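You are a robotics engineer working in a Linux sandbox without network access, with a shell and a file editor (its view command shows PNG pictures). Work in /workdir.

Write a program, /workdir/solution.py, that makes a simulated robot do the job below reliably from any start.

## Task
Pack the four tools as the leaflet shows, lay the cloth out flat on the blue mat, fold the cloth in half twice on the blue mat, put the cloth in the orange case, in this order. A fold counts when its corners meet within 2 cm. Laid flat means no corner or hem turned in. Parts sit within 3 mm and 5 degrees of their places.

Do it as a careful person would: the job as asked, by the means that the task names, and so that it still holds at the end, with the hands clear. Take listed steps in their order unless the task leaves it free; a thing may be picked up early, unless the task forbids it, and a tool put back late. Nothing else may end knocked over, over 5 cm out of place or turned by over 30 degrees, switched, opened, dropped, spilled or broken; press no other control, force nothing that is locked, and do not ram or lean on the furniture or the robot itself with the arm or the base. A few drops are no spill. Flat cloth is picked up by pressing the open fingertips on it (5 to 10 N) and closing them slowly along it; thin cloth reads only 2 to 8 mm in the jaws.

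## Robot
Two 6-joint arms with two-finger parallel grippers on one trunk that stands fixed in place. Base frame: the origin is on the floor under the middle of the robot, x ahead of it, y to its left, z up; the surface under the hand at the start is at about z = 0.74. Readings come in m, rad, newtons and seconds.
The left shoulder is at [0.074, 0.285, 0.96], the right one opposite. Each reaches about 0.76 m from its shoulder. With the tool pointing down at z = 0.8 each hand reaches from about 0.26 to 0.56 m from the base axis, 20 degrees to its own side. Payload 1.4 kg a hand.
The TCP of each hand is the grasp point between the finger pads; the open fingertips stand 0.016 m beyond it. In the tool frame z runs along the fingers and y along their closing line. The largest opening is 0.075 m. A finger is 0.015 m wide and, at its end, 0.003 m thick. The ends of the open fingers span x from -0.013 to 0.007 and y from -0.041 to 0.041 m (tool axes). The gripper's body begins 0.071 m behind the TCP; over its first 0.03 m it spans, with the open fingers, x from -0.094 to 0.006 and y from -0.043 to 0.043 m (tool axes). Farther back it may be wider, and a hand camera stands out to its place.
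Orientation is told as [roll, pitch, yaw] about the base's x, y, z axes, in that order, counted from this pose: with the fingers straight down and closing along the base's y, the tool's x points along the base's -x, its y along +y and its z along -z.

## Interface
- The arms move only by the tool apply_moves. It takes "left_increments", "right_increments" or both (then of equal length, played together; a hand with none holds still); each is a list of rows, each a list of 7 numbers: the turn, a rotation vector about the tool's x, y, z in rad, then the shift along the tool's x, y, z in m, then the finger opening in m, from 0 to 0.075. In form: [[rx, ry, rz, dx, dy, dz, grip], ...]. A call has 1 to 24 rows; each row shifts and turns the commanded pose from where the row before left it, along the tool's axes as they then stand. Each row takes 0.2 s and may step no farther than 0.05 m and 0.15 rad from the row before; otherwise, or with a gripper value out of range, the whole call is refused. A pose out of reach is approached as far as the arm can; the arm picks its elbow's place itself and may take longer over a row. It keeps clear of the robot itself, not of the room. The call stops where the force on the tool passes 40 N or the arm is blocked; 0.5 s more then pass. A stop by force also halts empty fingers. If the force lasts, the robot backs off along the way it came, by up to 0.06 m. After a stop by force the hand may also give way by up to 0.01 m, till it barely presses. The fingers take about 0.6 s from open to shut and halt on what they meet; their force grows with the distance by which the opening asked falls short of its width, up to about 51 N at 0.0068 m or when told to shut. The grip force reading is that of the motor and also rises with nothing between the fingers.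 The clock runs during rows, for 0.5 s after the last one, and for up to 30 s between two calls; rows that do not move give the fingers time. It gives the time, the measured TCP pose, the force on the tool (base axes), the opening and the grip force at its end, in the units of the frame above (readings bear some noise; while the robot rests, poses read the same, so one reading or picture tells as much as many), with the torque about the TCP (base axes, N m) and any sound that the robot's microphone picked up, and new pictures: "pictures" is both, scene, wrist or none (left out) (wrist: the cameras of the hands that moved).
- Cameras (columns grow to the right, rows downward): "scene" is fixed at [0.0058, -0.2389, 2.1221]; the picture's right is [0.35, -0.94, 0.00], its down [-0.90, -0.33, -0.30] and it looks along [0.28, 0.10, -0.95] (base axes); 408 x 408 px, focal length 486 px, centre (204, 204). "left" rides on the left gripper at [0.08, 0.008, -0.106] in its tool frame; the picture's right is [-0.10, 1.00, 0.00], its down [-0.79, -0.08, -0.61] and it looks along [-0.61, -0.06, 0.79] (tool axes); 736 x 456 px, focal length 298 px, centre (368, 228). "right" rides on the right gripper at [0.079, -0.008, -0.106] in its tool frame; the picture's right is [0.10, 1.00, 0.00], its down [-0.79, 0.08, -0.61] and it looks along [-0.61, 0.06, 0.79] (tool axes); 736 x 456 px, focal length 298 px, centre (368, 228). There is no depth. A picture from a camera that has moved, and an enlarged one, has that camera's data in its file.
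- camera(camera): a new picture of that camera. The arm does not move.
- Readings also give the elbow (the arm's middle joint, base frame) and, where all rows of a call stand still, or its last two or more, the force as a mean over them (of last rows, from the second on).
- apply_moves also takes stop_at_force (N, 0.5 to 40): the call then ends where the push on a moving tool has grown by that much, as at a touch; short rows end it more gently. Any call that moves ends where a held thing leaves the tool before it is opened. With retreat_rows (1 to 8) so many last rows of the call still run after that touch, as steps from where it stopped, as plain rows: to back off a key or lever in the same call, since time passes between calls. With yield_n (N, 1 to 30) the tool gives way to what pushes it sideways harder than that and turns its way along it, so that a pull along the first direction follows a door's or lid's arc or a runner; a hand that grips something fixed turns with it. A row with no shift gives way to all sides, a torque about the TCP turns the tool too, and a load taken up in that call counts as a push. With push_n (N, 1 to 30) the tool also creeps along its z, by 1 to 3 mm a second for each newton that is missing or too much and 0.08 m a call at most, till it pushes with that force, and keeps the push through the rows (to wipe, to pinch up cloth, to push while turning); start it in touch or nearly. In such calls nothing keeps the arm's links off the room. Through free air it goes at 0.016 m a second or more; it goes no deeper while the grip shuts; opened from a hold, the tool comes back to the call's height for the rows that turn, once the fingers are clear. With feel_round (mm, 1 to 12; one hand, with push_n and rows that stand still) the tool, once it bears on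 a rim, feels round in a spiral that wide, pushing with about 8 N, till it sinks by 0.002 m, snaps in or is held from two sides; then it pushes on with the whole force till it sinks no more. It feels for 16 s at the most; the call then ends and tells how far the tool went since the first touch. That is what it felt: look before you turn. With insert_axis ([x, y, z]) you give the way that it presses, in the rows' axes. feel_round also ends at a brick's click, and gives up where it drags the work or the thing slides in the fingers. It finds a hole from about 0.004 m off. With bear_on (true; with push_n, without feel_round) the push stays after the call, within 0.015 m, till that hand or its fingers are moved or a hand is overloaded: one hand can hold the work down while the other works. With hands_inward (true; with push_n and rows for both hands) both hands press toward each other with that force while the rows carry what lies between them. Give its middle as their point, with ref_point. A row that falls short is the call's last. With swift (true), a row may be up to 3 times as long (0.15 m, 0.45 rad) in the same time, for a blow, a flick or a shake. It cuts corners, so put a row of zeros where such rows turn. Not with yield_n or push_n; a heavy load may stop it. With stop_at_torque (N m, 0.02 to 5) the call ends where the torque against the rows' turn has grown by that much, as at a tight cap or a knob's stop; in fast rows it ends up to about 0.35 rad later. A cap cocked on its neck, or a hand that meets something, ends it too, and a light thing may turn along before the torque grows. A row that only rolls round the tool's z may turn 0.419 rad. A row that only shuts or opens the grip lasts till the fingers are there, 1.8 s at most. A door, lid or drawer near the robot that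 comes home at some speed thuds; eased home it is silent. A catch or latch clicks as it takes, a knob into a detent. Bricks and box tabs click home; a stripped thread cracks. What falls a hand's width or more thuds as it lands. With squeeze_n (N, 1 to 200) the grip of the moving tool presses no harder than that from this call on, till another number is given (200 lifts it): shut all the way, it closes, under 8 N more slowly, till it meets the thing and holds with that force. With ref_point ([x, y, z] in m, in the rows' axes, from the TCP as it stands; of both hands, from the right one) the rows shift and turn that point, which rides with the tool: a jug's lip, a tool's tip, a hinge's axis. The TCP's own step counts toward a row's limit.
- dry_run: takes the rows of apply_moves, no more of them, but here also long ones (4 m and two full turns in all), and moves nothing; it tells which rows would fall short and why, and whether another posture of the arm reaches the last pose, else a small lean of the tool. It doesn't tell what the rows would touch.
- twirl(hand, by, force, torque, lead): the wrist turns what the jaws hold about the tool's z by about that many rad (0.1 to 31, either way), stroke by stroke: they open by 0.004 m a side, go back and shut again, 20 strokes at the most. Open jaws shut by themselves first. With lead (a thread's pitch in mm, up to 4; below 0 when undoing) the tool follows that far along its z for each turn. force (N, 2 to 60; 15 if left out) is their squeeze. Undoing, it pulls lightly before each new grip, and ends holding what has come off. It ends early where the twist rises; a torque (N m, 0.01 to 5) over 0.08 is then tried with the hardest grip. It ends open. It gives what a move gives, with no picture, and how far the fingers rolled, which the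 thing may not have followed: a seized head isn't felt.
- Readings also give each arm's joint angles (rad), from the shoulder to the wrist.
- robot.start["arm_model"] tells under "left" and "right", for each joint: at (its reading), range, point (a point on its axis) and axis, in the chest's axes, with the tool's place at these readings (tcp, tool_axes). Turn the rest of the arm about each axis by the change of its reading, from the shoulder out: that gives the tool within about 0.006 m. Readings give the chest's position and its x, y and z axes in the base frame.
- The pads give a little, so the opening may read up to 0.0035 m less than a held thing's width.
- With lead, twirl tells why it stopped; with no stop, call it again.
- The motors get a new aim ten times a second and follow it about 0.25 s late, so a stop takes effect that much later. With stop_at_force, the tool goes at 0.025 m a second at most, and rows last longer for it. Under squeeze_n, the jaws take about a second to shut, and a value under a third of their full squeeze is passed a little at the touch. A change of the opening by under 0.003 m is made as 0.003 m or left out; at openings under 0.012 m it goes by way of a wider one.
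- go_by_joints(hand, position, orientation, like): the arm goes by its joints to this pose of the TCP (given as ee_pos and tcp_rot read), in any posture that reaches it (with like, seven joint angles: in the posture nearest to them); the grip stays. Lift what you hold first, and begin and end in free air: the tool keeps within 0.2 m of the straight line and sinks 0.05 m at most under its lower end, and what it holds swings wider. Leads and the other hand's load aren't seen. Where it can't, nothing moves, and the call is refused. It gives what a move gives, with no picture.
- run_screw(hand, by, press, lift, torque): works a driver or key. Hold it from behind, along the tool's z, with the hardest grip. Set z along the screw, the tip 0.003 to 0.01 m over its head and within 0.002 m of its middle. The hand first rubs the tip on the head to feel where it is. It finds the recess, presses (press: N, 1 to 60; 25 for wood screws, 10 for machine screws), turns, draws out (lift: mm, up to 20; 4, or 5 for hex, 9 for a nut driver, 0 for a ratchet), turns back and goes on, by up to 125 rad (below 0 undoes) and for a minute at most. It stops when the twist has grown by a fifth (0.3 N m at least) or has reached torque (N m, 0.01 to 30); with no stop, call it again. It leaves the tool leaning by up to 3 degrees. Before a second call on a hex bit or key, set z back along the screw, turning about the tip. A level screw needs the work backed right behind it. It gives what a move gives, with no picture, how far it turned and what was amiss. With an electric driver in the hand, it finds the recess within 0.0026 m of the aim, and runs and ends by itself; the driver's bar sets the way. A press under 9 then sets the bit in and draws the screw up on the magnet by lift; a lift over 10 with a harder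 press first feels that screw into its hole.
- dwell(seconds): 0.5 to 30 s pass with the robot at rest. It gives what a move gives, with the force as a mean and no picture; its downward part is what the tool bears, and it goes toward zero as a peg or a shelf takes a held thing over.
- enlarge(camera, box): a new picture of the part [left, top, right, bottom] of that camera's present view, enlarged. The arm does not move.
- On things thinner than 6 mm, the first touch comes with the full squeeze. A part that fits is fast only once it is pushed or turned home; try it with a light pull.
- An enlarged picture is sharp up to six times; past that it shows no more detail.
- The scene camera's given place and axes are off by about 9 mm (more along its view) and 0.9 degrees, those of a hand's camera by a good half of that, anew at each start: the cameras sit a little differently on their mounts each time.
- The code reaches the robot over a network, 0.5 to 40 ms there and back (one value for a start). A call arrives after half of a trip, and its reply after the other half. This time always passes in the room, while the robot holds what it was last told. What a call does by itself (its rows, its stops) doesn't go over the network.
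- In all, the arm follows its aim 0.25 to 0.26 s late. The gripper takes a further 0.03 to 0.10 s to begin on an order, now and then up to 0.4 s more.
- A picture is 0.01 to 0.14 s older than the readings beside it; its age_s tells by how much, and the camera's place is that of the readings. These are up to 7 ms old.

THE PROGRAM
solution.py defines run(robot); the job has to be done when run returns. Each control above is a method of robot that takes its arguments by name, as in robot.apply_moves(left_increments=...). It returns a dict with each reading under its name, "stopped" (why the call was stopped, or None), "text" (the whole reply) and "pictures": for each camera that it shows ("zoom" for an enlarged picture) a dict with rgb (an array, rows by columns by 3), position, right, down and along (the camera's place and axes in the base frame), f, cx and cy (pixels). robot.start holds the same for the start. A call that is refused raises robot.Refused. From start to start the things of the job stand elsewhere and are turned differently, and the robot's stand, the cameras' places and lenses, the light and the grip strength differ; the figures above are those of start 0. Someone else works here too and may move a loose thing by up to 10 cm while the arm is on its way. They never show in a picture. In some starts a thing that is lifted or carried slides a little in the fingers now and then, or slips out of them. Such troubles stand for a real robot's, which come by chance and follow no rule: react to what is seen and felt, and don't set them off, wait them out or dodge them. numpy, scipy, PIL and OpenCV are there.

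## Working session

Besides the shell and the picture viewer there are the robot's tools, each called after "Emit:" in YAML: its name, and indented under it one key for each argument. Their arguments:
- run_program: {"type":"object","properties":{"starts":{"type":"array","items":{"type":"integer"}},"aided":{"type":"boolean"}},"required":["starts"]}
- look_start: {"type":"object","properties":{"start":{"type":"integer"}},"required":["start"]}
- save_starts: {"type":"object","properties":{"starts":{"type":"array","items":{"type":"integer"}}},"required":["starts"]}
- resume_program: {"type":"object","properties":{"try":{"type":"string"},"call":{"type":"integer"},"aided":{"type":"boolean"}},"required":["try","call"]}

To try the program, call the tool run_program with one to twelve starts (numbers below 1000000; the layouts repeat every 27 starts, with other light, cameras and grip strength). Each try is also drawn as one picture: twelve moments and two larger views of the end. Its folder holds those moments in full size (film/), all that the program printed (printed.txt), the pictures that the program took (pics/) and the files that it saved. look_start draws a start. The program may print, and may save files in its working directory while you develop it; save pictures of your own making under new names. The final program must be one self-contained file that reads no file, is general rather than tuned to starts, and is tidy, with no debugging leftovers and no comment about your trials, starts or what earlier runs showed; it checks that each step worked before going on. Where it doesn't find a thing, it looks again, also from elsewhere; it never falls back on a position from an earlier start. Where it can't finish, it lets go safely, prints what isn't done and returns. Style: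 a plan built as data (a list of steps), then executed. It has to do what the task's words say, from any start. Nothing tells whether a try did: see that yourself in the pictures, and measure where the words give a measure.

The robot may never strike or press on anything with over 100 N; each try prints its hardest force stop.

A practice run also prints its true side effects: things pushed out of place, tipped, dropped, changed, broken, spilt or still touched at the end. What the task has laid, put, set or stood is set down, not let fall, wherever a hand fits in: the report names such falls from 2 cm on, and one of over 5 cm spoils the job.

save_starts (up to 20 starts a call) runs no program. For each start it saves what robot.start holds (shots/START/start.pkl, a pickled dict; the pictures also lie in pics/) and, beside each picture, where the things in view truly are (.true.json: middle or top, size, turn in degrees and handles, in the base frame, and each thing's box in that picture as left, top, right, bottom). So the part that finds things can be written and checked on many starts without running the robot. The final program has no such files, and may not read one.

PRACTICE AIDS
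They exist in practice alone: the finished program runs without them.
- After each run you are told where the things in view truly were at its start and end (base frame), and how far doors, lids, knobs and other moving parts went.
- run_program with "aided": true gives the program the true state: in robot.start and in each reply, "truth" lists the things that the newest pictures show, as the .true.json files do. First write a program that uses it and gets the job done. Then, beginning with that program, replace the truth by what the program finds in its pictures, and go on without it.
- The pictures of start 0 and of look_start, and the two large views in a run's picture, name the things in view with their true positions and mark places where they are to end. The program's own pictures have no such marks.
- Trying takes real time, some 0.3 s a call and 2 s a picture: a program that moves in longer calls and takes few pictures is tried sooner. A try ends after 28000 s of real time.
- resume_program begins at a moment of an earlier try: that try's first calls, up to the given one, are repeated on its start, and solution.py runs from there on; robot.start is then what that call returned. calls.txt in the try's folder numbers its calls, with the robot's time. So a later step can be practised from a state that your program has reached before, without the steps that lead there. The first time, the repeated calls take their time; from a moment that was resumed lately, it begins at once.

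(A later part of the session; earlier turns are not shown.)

```bash
cd /workdir/dev; cat src/70_cloth.py | tail -n +301; cat e43.py; cat x0.py e24.py lim.py
```

```text
def lay_by_hem(rig, sheet, way):
    """Lay the cloth, held at both ends of an edge, a little beyond its site. Gives the side that trailed."""
    hem, site = 0.048, cloth_site(rig)
    site[0] = np.clip(site[0] + 0.04 * way[0], 0.36, 0.44)
    end = site + way * (CLOTH / 2 - hem - 0.012)
    lay_out(rig, CLOTH - hem, run_up(rig, end, way, CLOTH - hem), end, left_of(AHEAD))
    press_hem_flat(rig, sheet, way)
    return -way


def fetch_cloth(rig, sheet):
    """Lift the cloth straight up from in or beside the case, and draw it out on the mat."""
    rig.park("left")
    spots = sheet.spots(sheet.mask)[::20]
    room = np.min([block.distance(at(spots, MAT_Z + 0.01)) for block in rig.blocks[CASE.name]], 0)
    spot = spots[np.minimum(room - 0.03, sheet.depth(spots) - 0.01).argmax()]
    take_cloth(rig, sheet, [Pinch("right", spot, left_of(AHEAD), 0.5 * AHEAD, play=1.5)])
    x, y = 0.36, rig.mat[1]
    carry_cloth(rig, [{"right": (tip, 0.3)} for tip in (at(spot, 0.9), at(spot, 1.0), (0.34, spot[1], 1.14), (x, y - 0.1, 1.14),
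                                                       (x, y - 0.03, 0.98), (x, y + 0.08, 0.8))])
    put_cloth_down(rig)


def open_crumple(rig, sheet, tried):
    """Find an edge of a crumpled cloth and lay it out by that edge. Gives the side that trailed.

    Drawn out by a tip, the cloth ends in a corner; spread between tip and corner, a third corner trails.
    """
    rig.park("right")
    tips = sorted(sheet.corners(), key=lambda c: min(c.flaw, 0.9 + 0.5 * c.angle) - 8 * norm(c.point - sheet.middle)
                  + sum(norm(c.point - spot) < 0.03 for spot in tried))
    pinches = (Pinch("left", tip.point + 0.02 * tip.inward, left_of(tip.inward), -0.3 * tip.inward, play=1.0) for tip in tips)
    pinch = next((pinch for pinch in pinches if plan_pinches(rig, sheet, [pinch])), None)
    if pinch is None:
        raise Trouble("no tip of the cloth is in reach")
    tried.append(pinch.spot)
    take_cloth(rig, sheet, [pinch], ((0.040, 10.0),) + PINCH_TRIES[1:])
    left, y = rig.arms["left"], max(rig.mat[1] - 0.17, -0.13)
    heading = attitude(left.pose[1])[0]
    carry_cloth(rig, [{"left": stop} for stop in (
        (at(left.tip, 0.86), heading), ((0.18 + left.tip[0] / 2, left.tip[1], 1.02), heading / 2),
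        ((0.36, (left.tip[1] + y) / 2, 1.13), 0.0), ((0.33, y + 0.04, 1.16), -0.3), ((0.32, y, 1.15), -0.4))], rest=2)
    carry_cloth(rig, [{"left": stop} for stop in (
        ((0.34, y + 0.07, 1.09), -0.2), ((0.38, y + 0.19, 0.99), 0.3), ((0.42, y + 0.3, 0.87), 0.8), ((0.45, y + 0.39, 0.77), 1.2))])
    DBG.cloth("drawn")  #dbg

    sheet = watch_patch(rig, "right", patch_of_table([0.35, y + 0.1], 0.09, 0.11))
    tail = Corner(sheet, int(norm(sheet.rim - left.tip[:2]).argmax()))
    side = int(tail.lengths[1] > tail.lengths[0])
    edge = tail.stretches[side]
    spot = edge[min(len(edge) - 8, 25)] if len(edge) > 20 else tail.point
    inward = unit(unit(left.tip[:2] - spot) + (1 - 2 * side) * left_of(unit(edge[-1] - edge[0])))
    take_cloth(rig, sheet, [Pinch("right", spot + 0.02 * inward, left_of(inward), play=1.2, leeway=0.016)])
    y = max(rig.mat[1] + 0.03, 0.02)
    end = np.array([0.30, y])
    span = lay_out(rig, 0.22, run_up(rig, end, -AHEAD, 0.22), end, left_of(AHEAD))
    topple_ridge(rig, ["right"], -AHEAD)

    sheet = watch_patch(rig, "right", patch_of_table([0.46, y], 0.09, 0.13))
    corners = [c for c in sheet.corners() if norm(c.point - left.tip[:2]) > 0.15] or sheet.corners()
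    apex = max(corners, key=lambda c: c.point[0] - 0.015 * min(c.flaw, 2) + 0.2 * min(norm(c.point - left.tip[:2]), CLOTH))
    DBG.log("apex", round(span, 3), np.round(apex.point, 3), round(apex.flaw, 1))  #dbg
    inward = left_of(unit(left.tip[:2] - apex.point))
    take_cloth(rig, sheet, [hem_pinch("right", apex, left.tip[:2], inward, span > 1.12 * CLOTH)])
    return lay_by_hem(rig, sheet, AHEAD)


def likely_edges(sheet, trailing):
    """Pairs of corners, with the cloth on their left, likeliest to be the ends of an edge first; not the one just held."""
    hindmost = (sheet.rim @ trailing).max()
    edges = []
    for first, second in itertools.permutations(sheet.corners(), 2):
        ends = np.array([first.point, second.point])
        length, inward = norm(ends[1] - ends[0]), left_of(unit(ends[1] - ends[0]))
        beyond = ((ends[0] - sheet.rim) @ inward).max()
        doubt = (2 * abs(length - CLOTH) + 1.2 * beyond + 0.02 * (min(first.flaw, 2.5) + min(second.flaw, 2.5))
                 + 0.1 * (hindmost - ends @ trailing).sum() + 0.015 * abs(inward[1]) * (sheet.area > 0.8))
        if length > 0.19 and doubt < 0.3 and inward @ trailing < 0.7:
            edges.append((doubt, first, second))
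    return [edge[1:] for edge in sorted(edges, key=lambda edge: edge[0])]


def lay_by_edge(rig, sheet, trailing, doubled):
    """Lift the cloth by both ends of an edge and lay it on its site. Gives the side that trailed, or None."""
    for ends in likely_edges(sheet, trailing)[:4]:
        inward = left_of(unit(ends[1].point - ends[0].point))
        shares = [(("right", "left"), AHEAD), (("left", "right"), -AHEAD)][::1 if inward[0] < 0 else -1]
        for hands, way in shares[:1 if abs(inward[0]) > 0.6 else 2]:
            pinches = [hem_pinch(hands[k], ends[k], ends[1 - k].point, inward, doubled) for k in (0, 1)]
            if plan_pinches(rig, sheet, pinches, force=FIRM):
                DBG.log("edge", np.round([c.point for c in ends], 3).tolist(), doubled, way[0])  #dbg
                take_cloth(rig, sheet, pinches)
                return lay_by_hem(rig, sheet, way)
    return None


def slide_cloth(rig, sheet, stroke, width=0.07, force=4.5):
    """Press on the edge that faces a way and draw the cloth along, which unrolls what is turned under behind.

    Tells whether the hands had room for it.
    """
    way = unit(stroke)
    right, left = sheet.quad(way)[1:3]
    shares = ({hand: 0.5 + 0.35 * side * np.sign(way[0]) for hand, side in SIDE.items()} if abs(way[0]) > 0.7
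              else {"left" if way[1] > 0 else "right": 0.5})
    poses = plan_pinches(rig, sheet, [Pinch(hand, right + share * (left - right) - 0.016 * way, unit(left - right), play=0.4, leeway=0.03)
                                      for hand, share in shares.items()], width, stroke + 0.02 * way, force)
    DBG.log("slide", np.round(stroke, 3), poses is not None)  #dbg
    if poses is None:
        return False
    rig.travel({hand: (p + 0.035 * UP, R, width) for hand, (p, R) in poses.items()})
    press_down(rig, poses, force)
    rig.trace([{hand: (*rig.arms[hand].pressing(p + at(stroke, 0.0), R, force, 0.9 * force * way), None)
                for hand, (p, R) in poses.items()}], step=0.012, rest=1)
    DBG.log("stroke", round(norm(stroke), 3), [round((rig.arms[h].pose[0] - p)[:2] @ way, 3) for h, (p, R) in poses.items()])  #dbg
    rig.shift(poses, 0.04 * UP, step=0.025)
    DBG.cloth("stroked")  #dbg
    return True


def iron_corner(rig, sheet, corner, width=0.07, force=6.0):
    """Pin the cloth with one finger while the other strokes outward over a corner."""
    inward = unit(sheet.middle - corner)
    for hand in sorted(SIDE, key=lambda hand: norm(corner - shoulder(hand)[:2])):
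        pinch = Pinch(hand, corner - 0.034 * inward, inward, from_side=True, leeway=0.0)
        poses = plan_pinches(rig, sheet, [pinch], width, force=force)
        DBG.log("iron", np.round(corner, 3), hand, poses is not None)  #dbg
        if poses is not None:
            p, R = poses[hand]
            start = p + 0.85 * pinch.draw(R, width)
            rig.travel({hand: (start + 0.035 * UP, R, 0.15 * width)})
            press_down(rig, {hand: (start, R)}, force)
            rig.go(hand, *rig.arms[hand].pressing(p, R, force, -2.0 * inward), width, rows=8, rest=2)
            rig.shift([hand], 0.06 * UP, step=0.025)
            DBG.cloth("ironed")  #dbg
            return


def room_on_mat(rig, sheet, way):
    """How far the cloth can slide along one of the base's axes before it leaves the mat or comes under the trunk."""
    border = place((0, 0, -rig.mat[2]), sheet.rim - rig.mat[:2]) @ way
    room = np.abs(way) @ MAT_HALF - 0.003 - border.max()
    return min(room, sheet.rim[:, 0].min() - 0.195) if way[0] < 0 else room


def unevenness(sheet):
    """How far the outline is from a whole square; up to one, the cloth lies flat."""
    lengths, dents, bulges = sheet.sides()
    return max((1 - sheet.area) / 0.035, (CLOTH - lengths.min()) / 0.014, dents.max() / 0.009, bulges.max() / 0.013,
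               -sheet.depth(sheet.square()).min() / 0.0105)


def shortfalls(sheet):
    """How much the cloth's outline is too short and too narrow."""
    square = sheet.square()
    return CLOTH - norm(np.roll(square, -1, 0) - square).reshape(2, 2).mean(0)


def lies_square(sheet):
    """Whether the cloth lies open and along the mat's sides, but for a hem or a corner."""
    lengths, frame = sheet.sides()[0], sheet.frame()
    return (sheet.area > 0.8 and lengths.min() > CLOTH - 0.075 and lengths.max() < CLOTH + 0.03
            and abs(bearing(frame[1] - frame[0])) < 0.3)


def centring_stroke(rig, sheet):
    """The slide that brings a flat cloth onto its site, or None if it lies well there."""
    offset = cloth_site(rig) - sheet.middle
    for way in (AHEAD, -AHEAD, left_of(AHEAD), -left_of(AHEAD)):
        if room_on_mat(rig, sheet, -way) < 0 or offset @ way > 0.045:
            return np.clip(offset @ way + 0.005, 0.025, 0.06) * way
    return None


def smoothing_stroke(rig, sheet, way):
    """The slide that unrolls most: on along a way, or away from a side's hem or from the bluntest corner."""
    square, (_, dents, bulges), (short, narrow) = sheet.square(), sheet.sides(), shortfalls(sheet)
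    if narrow > max(short, 0.012):
        way = left_of(AHEAD) * (1 if dents[0] + bulges[0] > dents[2] + bulges[2] else -1)
    elif short < 0.008:
        way = AHEAD * np.sign(sheet.middle - square[sheet.depth(square).argmin()])
    way = way if room_on_mat(rig, sheet, way) > 0.018 else -way
    DBG.log("smooth", round(short, 3), round(narrow, 3), way)  #dbg
    return min(room_on_mat(rig, sheet, way) + 0.004, 0.055) * way


class Spreading:
    """What has been done to the cloth since it was last a crumple."""

    def __init__(self, rig):
        self.rig, self.tips, self.areas = rig, [], []
        self.trailing = self.way = -AHEAD
        self.just_laid, self.touches = False, []

    def slide(self, sheet, stroke):
        self.just_laid, self.way = False, unit(stroke) if stroke[0] else self.way
        self.touches.append("slide")
        return slide_cloth(self.rig, sheet, stroke)

    def smooth(self, sheet):
        """Slide the cloth and iron its corners by turns: the blunt ones, and those of a hem that has not unrolled."""
        square, hemmed = sheet.square(), shortfalls(sheet)[0] > 0.012
        curled = square[(sheet.depth(square) < -0.009) | hemmed & ((square - sheet.middle) @ self.trailing < 0)]
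        if len(curled) == 0 or "slide" not in self.touches[-1:] or unevenness(sheet) > 4:
            return self.slide(sheet, smoothing_stroke(self.rig, sheet, self.way))
        self.touches.append("iron")
        for corner in curled:
            iron_corner(self.rig, sheet, corner)
        return True

    def lay(self, sheet):
        """Lay the cloth by an edge; where that has led nowhere, start afresh from a tip."""
        areas, hint = self.areas + [sheet.area], self.trailing * self.just_laid
        self.areas, self.just_laid, self.touches, trailing = areas, False, [], None
        if sheet.middle[1] < self.rig.mat[1] - 0.13:
            return fetch_cloth(self.rig, sheet)
        stuck = len(areas) > 3 and sheet.area < min(0.6, max(areas[:-3]) + 0.05)
        if (np.abs(sheet.middle - self.rig.mat[:2]) < MAT_HALF).all() and not stuck:
            trailing = lay_by_edge(self.rig, sheet, hint, len(areas) > 1 and sheet.area < min(0.62, areas[-2] + 0.04))
        if trailing is None:
            self.areas, trailing = [], open_crumple(self.rig, sheet, self.tips)
        self.trailing, self.way, self.just_laid = trailing, trailing, True


def spread_cloth(rig):
    """Lay the cloth out and smooth it, again and again if need be, till its outline is a whole square on the mat."""
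    spreading, look = Spreading(rig), find_cloth if rig.sheet is None else watch_mat
    for turn in range(30):
        if rig.time > ALLOWANCE:
            break
        try:
            rig.sheet = sheet = look(rig)
            look, touches = watch_mat, len(spreading.touches)
            DBG.checkpoint(sheet_views=[v.n for v in sheet.views], spreading={k: v for k, v in vars(spreading).items() if k != "rig"})  #dbg
            if lies_square(sheet) and unevenness(sheet) < 1 + 0.3 * (touches > 3) + max(turn - 14, 0) / 25:
                stroke = centring_stroke(rig, sheet)
                if stroke is None:
                    DBG.log("FLAT"); DBG.cloth("flat")  #dbg
                    return
                helped = touches < 9 and spreading.slide(sheet, stroke)
            else:
                helped = lies_square(sheet) and touches < (6 if unevenness(sheet) < 3 else 3) and spreading.smooth(sheet)
            if not helped:
                spreading.lay(sheet)
        except Trouble as trouble:
            DBG.log("TROUBLE", trouble, where(trouble))  #dbg
            put_cloth_down(rig)
    raise Trouble("the cloth does not lie flat")


def _pop():
    L=open('/workdir/dev/queue.txt').read().splitlines();open('/workdir/dev/queue.txt','w').write('\n'.join(L[1:])+'\n');return eval('dict(%s)'%L[0]),L[0]
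def relax(rig,shake=0.012):
    rig.park('left');inward=take_spine(rig,rig.sheet);arm=rig.arms['right'];h=attitude(arm.pose[1])[0];DBG.cloth('r-taken')
    site=site_on_mat(rig,[max(rig.mat[0]-0.06,0.355),0.02+0.7*rig.mat[1]],CLOTH/4+0.03);way=-inward;depth=CLOTH/2-0.012
    end=site+(depth-CLOTH/4)*way;start=end-(depth+0.04)*way;tip=arm.tip
    carry_cloth(rig,[{'right':(at(tip[:2]+(start-tip[:2])*u**2,tip[2]+(MAT_Z+depth+0.04-tip[2])*np.sin(u*np.pi/2)),h)} for u in np.linspace(0.15,1,6)],rest=2);DBG.cloth('r-hung')
    if shake:
        for k in range(6): rig.nudge('right',at(left_of(way)*shake*(1 if k in(0,5) else 2)*(-1)**k,0.0),1) if 0 else None
        p,R=arm.command;rig.follow({'right':[(p+at(left_of(way)*shake*s,0.0),R,0.0) for s in(1,1,-1,-1,1,1,-1,-1,0)]},rest=5);DBG.cloth('r-shaken')
    carry_cloth(rig,[{'right':(at(start+s*(end-start),MAT_Z+0.011+z*(depth-0.004)),h)} for s,z in DOUBLED_ARC],step=0.028)
    rig.shift(['right'],np.zeros(3),grip=0.026,rows=2,rest=1);rig.shift(['right'],0.07*UP,step=0.018);DBG.cloth('r-laid')
def run(robot):
    V,text=_pop();S=_pickle.load(open('/workdir/dev/e43.pkl','rb'))
    rig,extra=DBG.resume(robot,S['state']);DBG.log('variant',text);rig.take_in(robot.start);L,Rr=rig.arms['left'],rig.arms['right'];L.grip=Rr.grip=WIDE
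    Rr.command=forward('right',Rr.joints_for(*Rr.pressing(*Rr.pose,FIRM)))[:2]
    p,R=L.reading;L.read(rig.robot.go_by_joints(hand='left',position=[float(x) for x in p],orientation=[float(x) for x in Rotation.from_matrix(R@DOWN).as_euler('xyz')]));L.command=(p,R)
    width,force=V.get('w',WIDE),V.get('f',FIRM);R=aim(S['heading'],V.get('tilt',0.31),V.get('bank',0.0))
    crease=Stance(rig,'left',S['spot']+V.get('e',2.5)*0.001*left_of(SLANT),S['inward']);depth=V.get('d',2.5)*0.001
    p=crease.pose(crease.spot+depth*crease.inward,R)[0];rig.go('left',p+0.03*UP,R,width,rest=1)
    try: crease.take(R,force,depth)
    except Trouble as t: print('loose')
    poses={'right':(at(Rr.pose[0],Rr.pose[0][2]),Rr.pose[1]),'left':(at(L.pose[0],p[2]),R)}
    def pressing(grips,forces): return {h:(*rig.arms[h].pressing(*poses[h],forces[h]),grips[h]) for h in poses}
    F=dict(right=FIRM,left=force)
    if 'phase' in V:
        rig.trace([pressing(dict(right=0.0,left=V['phase']),F)],rows=V.get('rows',1),rest=3);F['left']=V.get('f2',2.0);rig.trace([pressing(dict(right=0.0,left=V['phase']),F)],rows=2,rest=1)
    rig.trace([pressing(dict(right=0.0,left=0.0),F)],rows=V.get('rows',1),rest=2)
    DBG.log("shut",{h:(rig.arms[h].opening,np.round((rig.arms[h].pose[0]-poses[h][0])*1000).tolist()) for h in poses});rig.look('left',learn=False,closely=True)
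    rig.shift(poses,0.025*UP,step=0.02,rest=1);DBG.log('beneath',[a.opening for a in rig.arms.values()]);rig.look('left',learn=False);DBG.cloth('pinched')
    if not L.holding: return print('empty')
    rig.shift(poses,0.06*UP,step=0.03,rest=1);rig.look('left',learn=False);DBG.cloth('tent')
    lay_doubled(rig,site_on_mat(rig,[max(rig.mat[0]-0.06,0.355),0.02+0.7*rig.mat[1]],CLOTH/4+0.03),SPINEWARD)
    if V.get('top'): topple_ridge(rig,SIDE,SPINEWARD)
    else: rig.shift(SIDE,np.zeros(3),grip=0.026,rows=2,rest=1);rig.shift(SIDE,0.07*UP,step=0.018)
    DBG.cloth('twice')
    def tell():
        C=np.array(DBG.truth['cloth']['own_corners'])[S['order']]*1000;d=C-C.mean(0)
        print(text,np.round(-d[:,:2]@SPINEWARD),np.round(d[:,:2]@left_of(SPINEWARD)),round(max(norm((a-b)[:2]) for a in C for b in C)));return max(norm((a-b)[:2]) for a in C for b in C)
    rig.look('left',learn=False)
    tell();rig.sheet=watch_mat(rig);smooth_top_layer(rig,rig.sheet);rig.look('right',learn=False);tell()
import glob as _glob
def cached(rig,robot):
    for f in sorted(_glob.glob('/workdir/runs/*/calib*.pkl'))[::-1]+_glob.glob('/workdir/runs/011_start*/state0028.pkl'):
        st=_thaw(_pickle.load(open(f,'rb')))
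        if np.allclose(st['scene']['position'],robot.start['pictures']['scene']['position']):
            for h,a in rig.arms.items():
                for k in('model','spread','sightings'): setattr(a,k,st['arms'][h][k])
            rig.mat=st['rig']['mat'];DBG.truth.update({**st['truth'],**DBG.truth});return True
def find_state(robot):
    best=None
    for f in sorted(_glob.glob('/workdir/runs/*/state*.pkl'))[::-1][:600]:
        st=_pickle.load(open(f,'rb'))
        d=sum(norm(st['arms'][h]['reading'][0]-robot.start[h+'_ee_pos']) for h in SIDE)+abs(st.get('t',robot.start['time_s'])-robot.start['time_s'])*0.002
        if d<0.003 and (best is None or d<best[0]): best=d,f
    print(best[1][-32:]);return DBG.resume(robot,best[1])
def resync(rig):
    for h,a in rig.arms.items():
        p,R=a.reading;r=rig.robot.go_by_joints(hand=h,position=[float(x) for x in p],orientation=[float(x) for x in Rotation.from_matrix(R@DOWN).as_euler('xyz')]);a.command=(p,R);a.read(r)
def blocks(rig):
    _blocks(rig);rig.blocks={k:b if type(b) is list else [b] for k,b in rig.blocks.items()}
def _blocks(rig):
    rig.blocks.pop('case',None);T=DBG.truth;l=T['case leaflet'];rig.blocks['leaflet']=Block([*l['centre'][:2],np.radians(l['yaw']+90)],(0.0965,0.21),1.005,lean=0.4)
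    c=np.array(T['service case']['centre'][:2])
    for k,(d,h) in enumerate((((0,.104),(.143,.002)),((0,-.104),(.143,.002)),((-.141,0),(.002,.106)),((.104,0),(.039,.106)))): rig.blocks['case%d'%k]=Block([*(c+d),0],h,0.776)
    rig.blocks['packed']=Block([c[0]+0.102,c[1],0],(0.026,0.095),0.85)
    rig.blocks['tray']=Block([rig.mat[0]+0.02,rig.mat[1]+0.585,0],(0.085,0.065),0.77)
    rig.blocks.pop('tools',None)
    for n,r,t in(('screen spray',0.018,0.847),('module puller',0.03,0.805),('dusting brush',0.021,0.83),('pocket torch',0.014,0.825)):
        if n in T: rig.blocks[n]=Block([*T[n]['centre'][:2],0],(0,0),t,radius=r)
VIEWS=[[0.41, 0.04, 0.9, 0.27, 0.5, -0.08],[0.35, 0.15, 0.9, 1.16, 0.52, 0.67],[0.36, 0.34, 0.89, -0.09, -0.21, 0.6],[0.3, 0.19, 0.95, 1.44, -0.1, 0.42],[0.5, 0.26, 0.95, 0.73, 0.24, 0.95],[0.39, 0.3, 0.9, 1.43, 0.63, -0.62]]
def park0(rig,h): rig.park(h)
def calibrate0(rig,robot,hands=('right','left')):
    rig.mat=m=find_mat([View(robot.start['pictures'][c]) for c in('scene','left','right')])
    if DBG.truth: rig.mat=m=np.r_[DBG.truth['blue mat']['top'][:2],0]
    for h in SIDE: rig.look(h)
    park0(rig,'left')
    for h in hands:
        s=SIDE[h]
        for c in VIEWS:
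            rig.travel({h:([c[0]+0.5*(m[0]-0.41),m[1]*0.8+s*c[1],c[2]],aim(-s*c[3],c[4],0,-s*c[5]),None)},rest=1)
            rig.look(h)
        if h!=hands[-1]: park0(rig,h)
    DBG.dump('calib',dict(arms={h:vars(a) for h,a in rig.arms.items()},rig=dict(mat=rig.mat),truth=DBG.truth,scene=dict(position=DBG.scene['position'])))
def truth_things(rig):
    T=DBG.truth;fence(rig);rig.blocks.pop('unseen');d=rig.mat[:2]-T['blue mat']['top'][:2]
    if 'case leaflet' in T:
        l=T['case leaflet'];rig.blocks[LEAFLET.name]=[Block((*(l['centre'][:2]+d),np.radians(l['yaw']+90)),LEAFLET_HALF,LEAFLET_TOP,radius=0.006,lean=LEAFLET_LEAN)]
    rig.packed={t.name for t in TOOLS};note_case(rig,standing(rig.mat[:2]+[-0.072,-0.335],0))
    for t in TOOLS:
        if t.name in T: rig.blocks['loose '+t.name]=t.blocks(standing(T[t.name]['centre'][:2]+d,np.radians(T[t.name]['yaw']+90*(t.name!='dusting brush'))))
def _begin(rig,robot):
    if type(robot).__name__!='Mock' and cached(rig,robot): fence(rig);rig.park('left')
    else: calibrate(rig);DBG.dump('calib',dict(arms={h:vars(a) for h,a in rig.arms.items()},rig=dict(mat=rig.mat),truth=DBG.truth,scene=dict(position=DBG.scene['position'])))
    truth_things(rig)
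    return rig,8
DBG.begin=_begin
PLAN.pop()
import sys as _sys
class _Time(BaseException): pass
_w0=watch_mat
def watch_mat(rig):
    if DBG.t>LIMIT and _sys._getframe(1).f_code.co_name=='spread_cloth': raise _Time('time')
    return _w0(rig)
LIMIT=470
```

```bash
cd /workdir/dev; grep -l "r-laid" ../runs/*/*.txt 2>/dev/null | head -20; cat q60.py; python q60.py 075; cat mock.py | head -60; cat src/05_dbg.py
```

```text
../runs/067_start110/dbg.txt
from q16 import *
for r in runs(int(sys.argv[1])):
    E=ev(r);order=None;out=[]
    for n,l in E:
        if l.startswith('cloth flat '):
            F=cornersof(l);far=F[:,0]>F[:,0].mean();left=F[:,1]>F[:,1].mean();out=[]
            try: order=[int(np.flatnonzero((far==f)&(left==s))[0]) for f,s in((1,0),(0,0),(0,1),(1,1))]
            except: order=None
        if order and l.startswith('cloth once'):
            C=cornersof(l)[order];out.append('1: %d,%d/%d,%d'%tuple(v for a,b in((0,1),(3,2)) for v in(-(C[a]-C[b])[:2]@SLANT,(C[a]-C[b])[:2]@left_of(SLANT))))
        if order and l.startswith(('cloth twice','cloth taken','cloth stowed','cloth drawn out')):
            C=cornersof(l)[order];w=SPINEWARD if 'stowed' not in l else np.array([0,-1.]);d=(C-C[0])[1:,:2]
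            out.append(l[6:9]+' '+' '.join('%d,%d'%(x@left_of(w),-x@w) for x in d)+' z%d'%(C[:,2].max()-743))
        if l.startswith('cloth stowed'): print(r[-3:],' | '.join(out))
400 1: 0,0/-4,0 | twi 20,-7 6,-9 10,-4 z7 | twi 21,-7 4,-9 8,-4 z7 | tak 21,-9 6,-3 8,-1 z6 | sto 16,-6 6,-9 9,-3 z10
401 1: -8,12/-1,1 | twi -5,0 9,13 1,8 z12 | twi -3,-2 7,7 3,6 z9 | tak -3,-8 7,12 3,9 z8 | sto -2,2 8,6 5,7 z13
404 1: -3,-2/8,8 | twi -1,-3 12,4 -5,11 z18 | twi -1,-3 -1,6 -5,12 z14 | tak -1,-7 -2,7 -6,13 z14 | sto 1,-1 -9,-7 -13,1 z18
405 1: -2,-8/-2,0 | twi 15,-20 14,1 3,1 z13 | twi 15,-20 9,-1 3,2 z11 | tak 16,-22 11,2 4,0 z12 | sto 7,-3 8,4 1,3 z11
406 1: 5,-2/-2,0 | twi 5,-17 41,2 22,5 z12 | twi 4,-14 8,-3 26,6 z3 | tak 3,-18 8,0 26,6 z2 | sto 7,-11 6,-3 24,2 z4
407 1: 2,-8/0,-7 | twi 4,-27 0,0 0,0 z6 | twi 2,-27 -3,-1 0,0 z5 | tak 2,-28 -2,0 0,0 z5 | sto 7,-2 -2,7 -2,5 z10
409 1: -4,-4/1,-6 | twi 3,-7 14,6 7,2 z10 | twi 3,-7 12,4 6,2 z10 | tak 2,-11 11,9 5,6 z8 | sto 7,-3 6,5 1,1 z12
410 1: -6,-1/4,2 | twi 0,-9 13,-1 3,3 z14 | twi 0,-9 9,0 3,3 z12 | tak 1,-10 10,2 4,5 z12 | sto -1,-4 9,0 4,4 z16
"""Kinematic stand-in: perfect tracking, flat-shaded pictures. Only for catching slips in the code."""
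import sys,os,pickle,glob,json,runpy,time,copy
import numpy as np,cv2
from scipy.spatial.transform import Rotation
import sol as S
def truths(n):
    T={}
    for f in glob.glob(f'/workdir/shots/{n}/pics/*.true.json'):
        j=json.load(open(f));j=j if isinstance(j,list) else j.get('things',j)
        for x in j: T[x['name']]=x
    m=T['blue mat']['top']
    T.setdefault('case leaflet',dict(name='case leaflet',size=[0.42,0.193,0.265],centre=[m[0]+0.34,m[1],0.87],yaw=-90))
    T.setdefault('service case',dict(name='service case',size=[0,0,0.036],centre=[m[0]-0.035,m[1]-0.335,0.758],yaw=-90))
    return T
class Refused(Exception): pass
class Mock:
    Refused=Refused
    def __init__(s,n,aided=True):
        s.start=pickle.load(open(f'/workdir/shots/{n}/start.pkl','rb'));s.T=truths(n);s.t=0;s.aided=aided
        s.arm={h:S.Arm(h,s.start) for h in S.SIDE};s.cmd={h:s.arm[h].reading for h in S.SIDE};s.w={h:0.075 for h in S.SIDE};s.extra=None
        if aided: s.start['truth']=list(s.T.values())
    def pose(s,h):
        p,R=s.cmd[h];a=s.arm[h]
        if len(getattr(s,'held',{}))==2 and s.w['left']==s.w['right']==0:
            d=s.cmd[S.OTHER[h]][0]-p;p=p+S.unit(d)*max(S.norm(d)-0.29,0)/2
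        q=S.inverse(h,p,R)
        q0=q;f=0
        for _ in range(12):
            tp,tR,pts,ax=a.true_pose(q);tip=tp+0.016*tR[:,2];low=tip[2]-0.006*abs(tR[2,0])
            if f==0 and low>=0.7418: break
            J=np.cross(ax,tip-pts)[:,2];f=f+0.7*(0.742-low)/(J*J/S.STIFFNESS).sum();q=q+0.7*(q0+J/S.STIFFNESS*f-q)
        return S.forward(h,q)[:2]
    def reply(s):
        r=dict(stopped=None,time_s=s.t,text='',pictures={})
        if s.aided: r['truth']=list(s.T.values())
        for h in s.cmd:
            p,R=s.pose(h);q=S.inverse(h,p,R)
            r.update({h+'_ee_pos':list(p),h+'_tcp_rot':list(Rotation.from_matrix(R@S.DOWN).as_euler('xyz')),h+'_contact_force':[0,0,0],h+'_opening':max(s.w[h],s.tool[2] if h=='right' and getattr(s,'tool',0) else 0.002),h+'_grip_force':0,h+'_wrist_torque':[0,0,0],h+'_joint angles':list(np.insert(q,2,0))})
        return r
    def apply_moves(s,left_increments=None,right_increments=None,**k):
        if left_increments and right_increments: assert len(left_increments)==len(right_increments)
        f=3 if k.get('swift') else 1
        for h,rows in(('left',left_increments),('right',right_increments)):
            if rows is None: continue
            assert 1<=len(rows)<=24;json.dumps(rows);json.dumps(k)
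            for r in rows:
                assert S.norm(np.array(r[:3]))<=0.15*f and S.norm(np.array(r[3:6]))<=0.05*f and 0<=r[6]<=0.075,r
                p,R=s.cmd[h];s.cmd[h]=(p+R@r[3:6],R@S.exp_rot(r[:3]));s.w[h]=r[6]
                if S.joint_room(S.inverse(h,*s.cmd[h]))<-0.01: print('MOCK: out of reach',h,np.round(s.cmd[h][0],3))
        s.cloth()
        s.t+=0.5+0.2*len(left_increments or right_increments)
        return s.reply()
    def things(s):
        T=s.T
        if not hasattr(s,'P'):
            s.P={t.name:S.standing(T.get(t.name,dict(centre=[0.6,-0.5]))['centre'][:2],np.radians(T.get(t.name,dict(yaw=0))['yaw']+90*(t.name!='dusting brush'))) for t in S.TOOLS};s.tool=None
            s.P['service case']=S.standing(np.array(T['service case']['centre'][:2])-[0.037,0],0);s.P['case leaflet']=S.standing(T['case leaflet']['centre'][:2],np.radians(T['case leaflet']['yaw']+90))
        a=s.arm['right'];hand=a.true_pose(S.inverse('right',*s.cmd['right']))[:2]
        if s.tool and s.w['right']>0:
            p,R=s.P[s.tool[0]];s.P[s.tool[0]]=(S.at(p,max(p[2],0.744 if p[1]<s.P['service case'][0][1]+0.1 else 0.742)),R);s.tool=None
np.set_printoptions(legacy='1.25',suppress=True,linewidth=200)
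import pickle as _pickle, time as _time, json as _json
def _freeze(o):
    if isinstance(o,dict): return {k:_freeze(v) for k,v in o.items()}
    if type(o) in(list,tuple): return type(o)(_freeze(v) for v in o)
    if globals().get(type(o).__name__) is type(o) and hasattr(o,'__dict__'): return {'__cls__':type(o).__name__,**_freeze(vars(o))}
    return o
def _thaw(o):
    if isinstance(o,dict):
        d={k:_thaw(v) for k,v in o.items()}
        if '__cls__' in d:
            c=globals()[d.pop('__cls__')];x=c.__new__(c);vars(x).update(d);return x
        return d
    if type(o) in(list,tuple): return type(o)(_thaw(v) for v in o)
    return o
class _Proxy:
    def __init__(s,r): s._r=r; s.start=r.start; s.Refused=r.Refused
    def __getattr__(s,n):
        f=getattr(s._r,n)
        def g(**k):
            t=_time.time(); r=f(**k); DBG.n+=1; DBG.real+=_time.time()-t
            if r.get('truth'):
                for x in r['truth']: DBG.truth[x['name']]=x
            if 'time_s' in r: DBG.t=r['time_s']
            odd=[f'{a}: {r[a]}' for a in r if 'out of reach' in a or 'sound' in a or 'heard' in a]
            if r.get('stopped'): odd.append('STOP '+r['stopped'])
            if odd and n!='dry_run': DBG.log('!!',*odd)
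            return r
        return g
class _Dbg:
    f=None;n=0;t=0;real=0;truth={};k=0;t0=_time.time()
    def start(s,rig):
        s.rig=rig; s.raw=rig.robot; s.scene=getattr(s,'scene',None) or rig.robot.start['pictures']['scene']; rig.robot=_Proxy(rig.robot); s.f=open('dbg.txt','w')
        for x in rig.robot.start.get('truth') or []: s.truth[x['name']]=x
    def log(s,*a):
        print(f'[{s.n} {s.t:.0f}s {_time.time()-s.t0:.0f}r]',*a,file=s.f,flush=True)
    def view(s,hand,v,pic):
        a=s.rig.arms.get(hand)
        d=dict(hand=hand,n=s.n,p=v.p,R=v.R,f=v.f,centre=v.centre,gain=v.gain,mat=s.rig.mat,truth=dict(s.truth))
        if a: d.update(pose=a.pose,lens=a.lens(),opening=a.opening,q=a.q,model=a.model,poses={h:(b.pose,b.opening) for h,b in s.rig.arms.items()})
        _pickle.dump(d,open(f'v{s.n:04d}.pkl','wb')); v.n=s.n
    def off(s,name,pose):
        t=s.truth.get(name)
        if not t or 'blue mat' not in s.truth: return ''
        p,R=pose;c=np.array([0.037,0,0.018]) if name=='service case' else np.array([0,0,t['size'][2]/2]);m=s.rig.mat;q=p+R@c
        q=place((0,0,-m[2]),q-[m[0],m[1],0])+[*s.truth['blue mat']['top'][:2],0];yaw=np.degrees(bearing(R[:,0])-m[2])-t['yaw']-90*(name!='dusting brush')
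        return f"off {np.round((q-t['centre'])*1000,1)} {wrap(yaw,180)*(name[-5:] not in 'spray torch'):.1f}"
    def shape(s,v,shape,pose):
        g=np.indices(v.size//2).reshape(2,-1).T*2.0;m=(shape.beyond(v,g,pose)<0).reshape(v.size//2).T;im=np.clip(v.rgb*1.5,0,255)[::2,::2].copy();im[m&~grown(m,-1)]=255;im[v.blocked[::2,::2]]*=0.5
        s.image(shape.name[-4:],im)
    def rel(s,name):
        t=s.truth.get(name);c=s.truth.get('service case')
        return f"true {np.round((np.array(t['centre'])-c['centre']+[0.037,0,0.014-t['size'][2]/2])*1000).astype(int)} yaw {t['yaw']} tilt {t['tilt']}" if t and c else ''
    def cloth(s,tag):
        c=s.truth.get('cloth')
        if c: s.log('cloth',tag,(np.array(c['own_corners'])*1000).round().astype(int).tolist(),c['lies_open'],c['top_z'])
    def image(s,name,im):
        cv2.imwrite(f'd{s.n:04d}_{name}.jpg',np.clip(im,0,255).astype(np.uint8)[...,::-1] if im.ndim==3 else np.clip(im,0,255).astype(np.uint8),[cv2.IMWRITE_JPEG_QUALITY,90])
    def begin(s,rig,robot): return rig,0
    def dump(s,name,obj): _pickle.dump(_freeze(obj),open(f'{name}{s.n:04d}.pkl','wb'))
    def checkpoint(s,**extra):
        s.rig.robot.dwell(seconds=0.5)
        st=dict(arms={h:vars(a) for h,a in s.rig.arms.items()},rig={k:v for k,v in vars(s.rig).items() if k not in('robot','arms','reply','sheet')},n=s.n,t=s.t,extra=extra,truth=s.truth,scene=dict(position=s.scene['position']))
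        _pickle.dump(_freeze(st),open(f'state{s.n:04d}.pkl','wb')); s.log('checkpoint',s.n,*extra)
    def resume(s,robot,path):
        st=_thaw(_pickle.load(open(path,'rb')));rig=Rig.__new__(Rig);vars(rig).update(st['rig']);rig.robot=robot;rig.jammed=False;rig.arms={}
        for h,d in st['arms'].items(): rig.arms[h]=Arm.__new__(Arm);rig.arms[h].adrift=False;vars(rig.arms[h]).update(d)
        rig.blocks={k:b if type(b) is list else [b] for k,b in rig.blocks.items()};rig.sheet=None;rig.bumped=False;vars(rig).setdefault('poses',{});rig.packed=set(vars(rig).get('packed',[]));[vars(a).setdefault('load',None) for a in rig.arms.values()]
        s.truth=st['truth'];s.n=st['n'];s.scene=st['scene'];s.start(rig)
        return rig,st['extra']
DBG=_Dbg()

def _guard(f):
    def run(robot):
        try: f(robot)
        except BaseException as e:
            import traceback;DBG.log(traceback.format_exc());print('EXC',repr(e)[:100],[x.lineno for x in traceback.extract_tb(e.__traceback__)])
    return run
def where(e):
    import traceback;return [f'{x.name}:{x.lineno}' for x in traceback.extract_tb(e.__traceback__)][1:]
```

```bash
cd /workdir/dev; grep -h "variant\|cloth " ../runs/067_start110/dbg.txt | head -30; cat ../runs/067_start110/printed.txt | head; grep -h "cloth " ../runs/075_start407/dbg.txt | tail -14;  grep -h "cloth " ../runs/075_start405/dbg.txt | tail -14
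```

```text
[193 0s 3r] variant d=3,e=2.5,tilt=.22,w=.058,top=1,relax=2
[204 390s 60r] cloth pinched [[267, 59, 743], [500, -92, 743], [500, -83, 744], [270, 60, 744]] 0.43 0.782
[206 391s 68r] cloth tent [[280, 36, 743], [475, -75, 743], [473, -65, 744], [284, 35, 744]] 0.36 0.836
[207 397s 87r] cloth hung [[220, 138, 785], [221, 155, 784], [246, 150, 790], [205, 160, 794]] 0.1 0.947
[208 401s 107r] cloth laid [[249, 82, 743], [264, 87, 743], [284, 92, 742], [256, 84, 744]] 0.25 0.776
[210 405s 118r] cloth released [[249, 82, 743], [264, 87, 743], [284, 92, 742], [257, 84, 744]] 0.27 0.77
[210 405s 118r] cloth twice [[249, 82, 743], [264, 87, 743], [284, 92, 742], [257, 84, 744]] 0.27 0.77
[224 425s 153r] cloth r-taken [[248, 82, 743], [263, 87, 743], [284, 92, 742], [255, 84, 744]] 0.23 0.801
[225 429s 168r] cloth r-hung [[277, 135, 773], [270, 147, 771], [288, 152, 778], [258, 142, 779]] 0.08 0.945
[226 433s 180r] cloth r-shaken [[270, 139, 775], [266, 152, 774], [285, 154, 781], [255, 148, 781]] 0.08 0.948
[229 439s 204r] cloth r-laid [[275, 97, 743], [269, 88, 746], [292, 95, 743], [255, 82, 743]] 0.23 0.779
[243 458s 242r] cloth r-taken [[274, 101, 742], [268, 93, 746], [291, 96, 743], [254, 85, 743]] 0.2 0.788
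[244 462s 258r] cloth r-hung [[275, 147, 751], [265, 152, 751], [279, 154, 763], [264, 141, 772]] 0.1 0.92
[245 466s 267r] cloth r-shaken [[270, 151, 757], [267, 153, 756], [278, 152, 770], [263, 146, 778]] 0.11 0.927
[248 472s 289r] cloth r-laid [[275, 108, 744], [286, 116, 743], [306, 116, 743], [264, 62, 743]] 0.21 0.778
d=3,e=2.5,tilt=.22,w=.058,top=1,relax=2 [ 0. -7.  2.  5.] [  1.  20.  -7. -14.] 36
d=3,e=2.5,tilt=.22,w=.058,top=1,relax=2 [ 0. -7.  3.  4.] [ -5.  18. -19.   6.] 39
d=3,e=2.5,tilt=.22,w=.058,top=1,relax=2 [ 11.  -1. -21.  11.] [ 12.  28. -37.  -2.] 68
[429 571s 1352r] cloth hung [[236, 45, 782], [247, 42, 785], [509, -119, 786], [481, -141, 784]] 0.1 0.937
[430 575s 1371r] cloth laid [[254, 65, 750], [260, 61, 749], [517, -116, 743], [511, -109, 754]] 0.49 0.766
[432 579s 1386r] cloth released [[254, 65, 750], [260, 61, 749], [517, -116, 743], [511, -109, 754]] 0.52 0.754
[440 592s 1404r] cloth once [[254, 65, 750], [260, 61, 749], [517, -116, 743], [511, -109, 754]] 0.52 0.754
[453 606s 1445r] cloth bared [[255, 63, 751], [260, 61, 749], [517, -116, 743], [511, -108, 755]] 0.52 0.756
[465 619s 1508r] cloth pinched [[269, 58, 750], [272, 54, 749], [495, -105, 743], [495, -92, 754]] 0.45 0.78
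[467 624s 1533r] cloth hung [[236, 121, 783], [236, 121, 781], [240, 116, 777], [261, 96, 791]] 0.07 0.939
[468 628s 1559r] cloth laid [[257, 84, 749], [257, 85, 748], [258, 85, 743], [277, 65, 743]] 0.24 0.773
[470 632s 1576r] cloth released [[258, 84, 749], [257, 85, 748], [258, 85, 743], [277, 65, 743]] 0.26 0.765
[476 640s 1596r] cloth twice [[258, 84, 749], [257, 85, 748], [258, 85, 743], [277, 65, 743]] 0.26 0.765
[484 652s 1662r] cloth smoothed [[256, 82, 748], [257, 85, 748], [258, 85, 743], [276, 64, 743]] 0.26 0.767
[490 658s 1676r] cloth twice [[256, 82, 748], [257, 85, 748], [258, 85, 743], [276, 64, 743]] 0.26 0.767
[504 682s 1741r] cloth taken [[255, 84, 748], [256, 86, 748], [257, 86, 743], [276, 64, 742]] 0.24 0.802
[508 694s 1831r] cloth stowed [[276, -217, 753], [276, -219, 751], [278, -224, 746], [285, -226, 744]] 0.26 0.771
[734 1222s 3933r] cloth hung [[490, -152, 780], [246, 38, 790], [233, 30, 784], [474, -161, 784]] 0.08 0.94
[735 1226s 3946r] cloth laid [[517, -124, 744], [251, 49, 743], [249, 47, 747], [509, -121, 756]] 0.49 0.769
[737 1230s 3957r] cloth released [[517, -124, 744], [251, 49, 743], [249, 47, 747], [509, -121, 756]] 0.51 0.757
[745 1244s 3981r] cloth once [[517, -124, 744], [251, 49, 743], [249, 47, 747], [509, -121, 756]] 0.51 0.757
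[756 1256s 4016r] cloth bared [[517, -124, 744], [252, 49, 743], [251, 46, 746], [508, -119, 755]] 0.51 0.756
[770 1272s 4099r] cloth pinched [[494, -114, 745], [263, 41, 743], [263, 44, 746], [490, -105, 757]] 0.45 0.783
[772 1277s 4119r] cloth hung [[234, 68, 779], [236, 77, 781], [232, 92, 784], [251, 60, 793]] 0.08 0.94
[773 1282s 4137r] cloth laid [[248, 45, 743], [247, 48, 743], [257, 55, 755], [273, 37, 742]] 0.25 0.773
[775 1286s 4148r] cloth released [[248, 45, 743], [250, 48, 743], [259, 54, 756], [273, 37, 742]] 0.26 0.763
[783 1297s 4163r] cloth twice [[248, 45, 743], [250, 48, 743], [259, 54, 756], [273, 37, 742]] 0.26 0.763
[791 1311s 4196r] cloth smoothed [[248, 45, 743], [250, 49, 743], [257, 49, 754], [273, 37, 742]] 0.26 0.76
[797 1317s 4207r] cloth twice [[248, 45, 743], [250, 49, 743], [257, 49, 754], [273, 37, 742]] 0.26 0.76
[812 1343s 4246r] cloth taken [[247, 46, 743], [250, 49, 743], [255, 55, 755], [273, 37, 742]] 0.23 0.794
[816 1355s 4302r] cloth stowed [[259, -251, 745], [260, -248, 745], [267, -247, 754], [266, -254, 744]] 0.24 0.767
```

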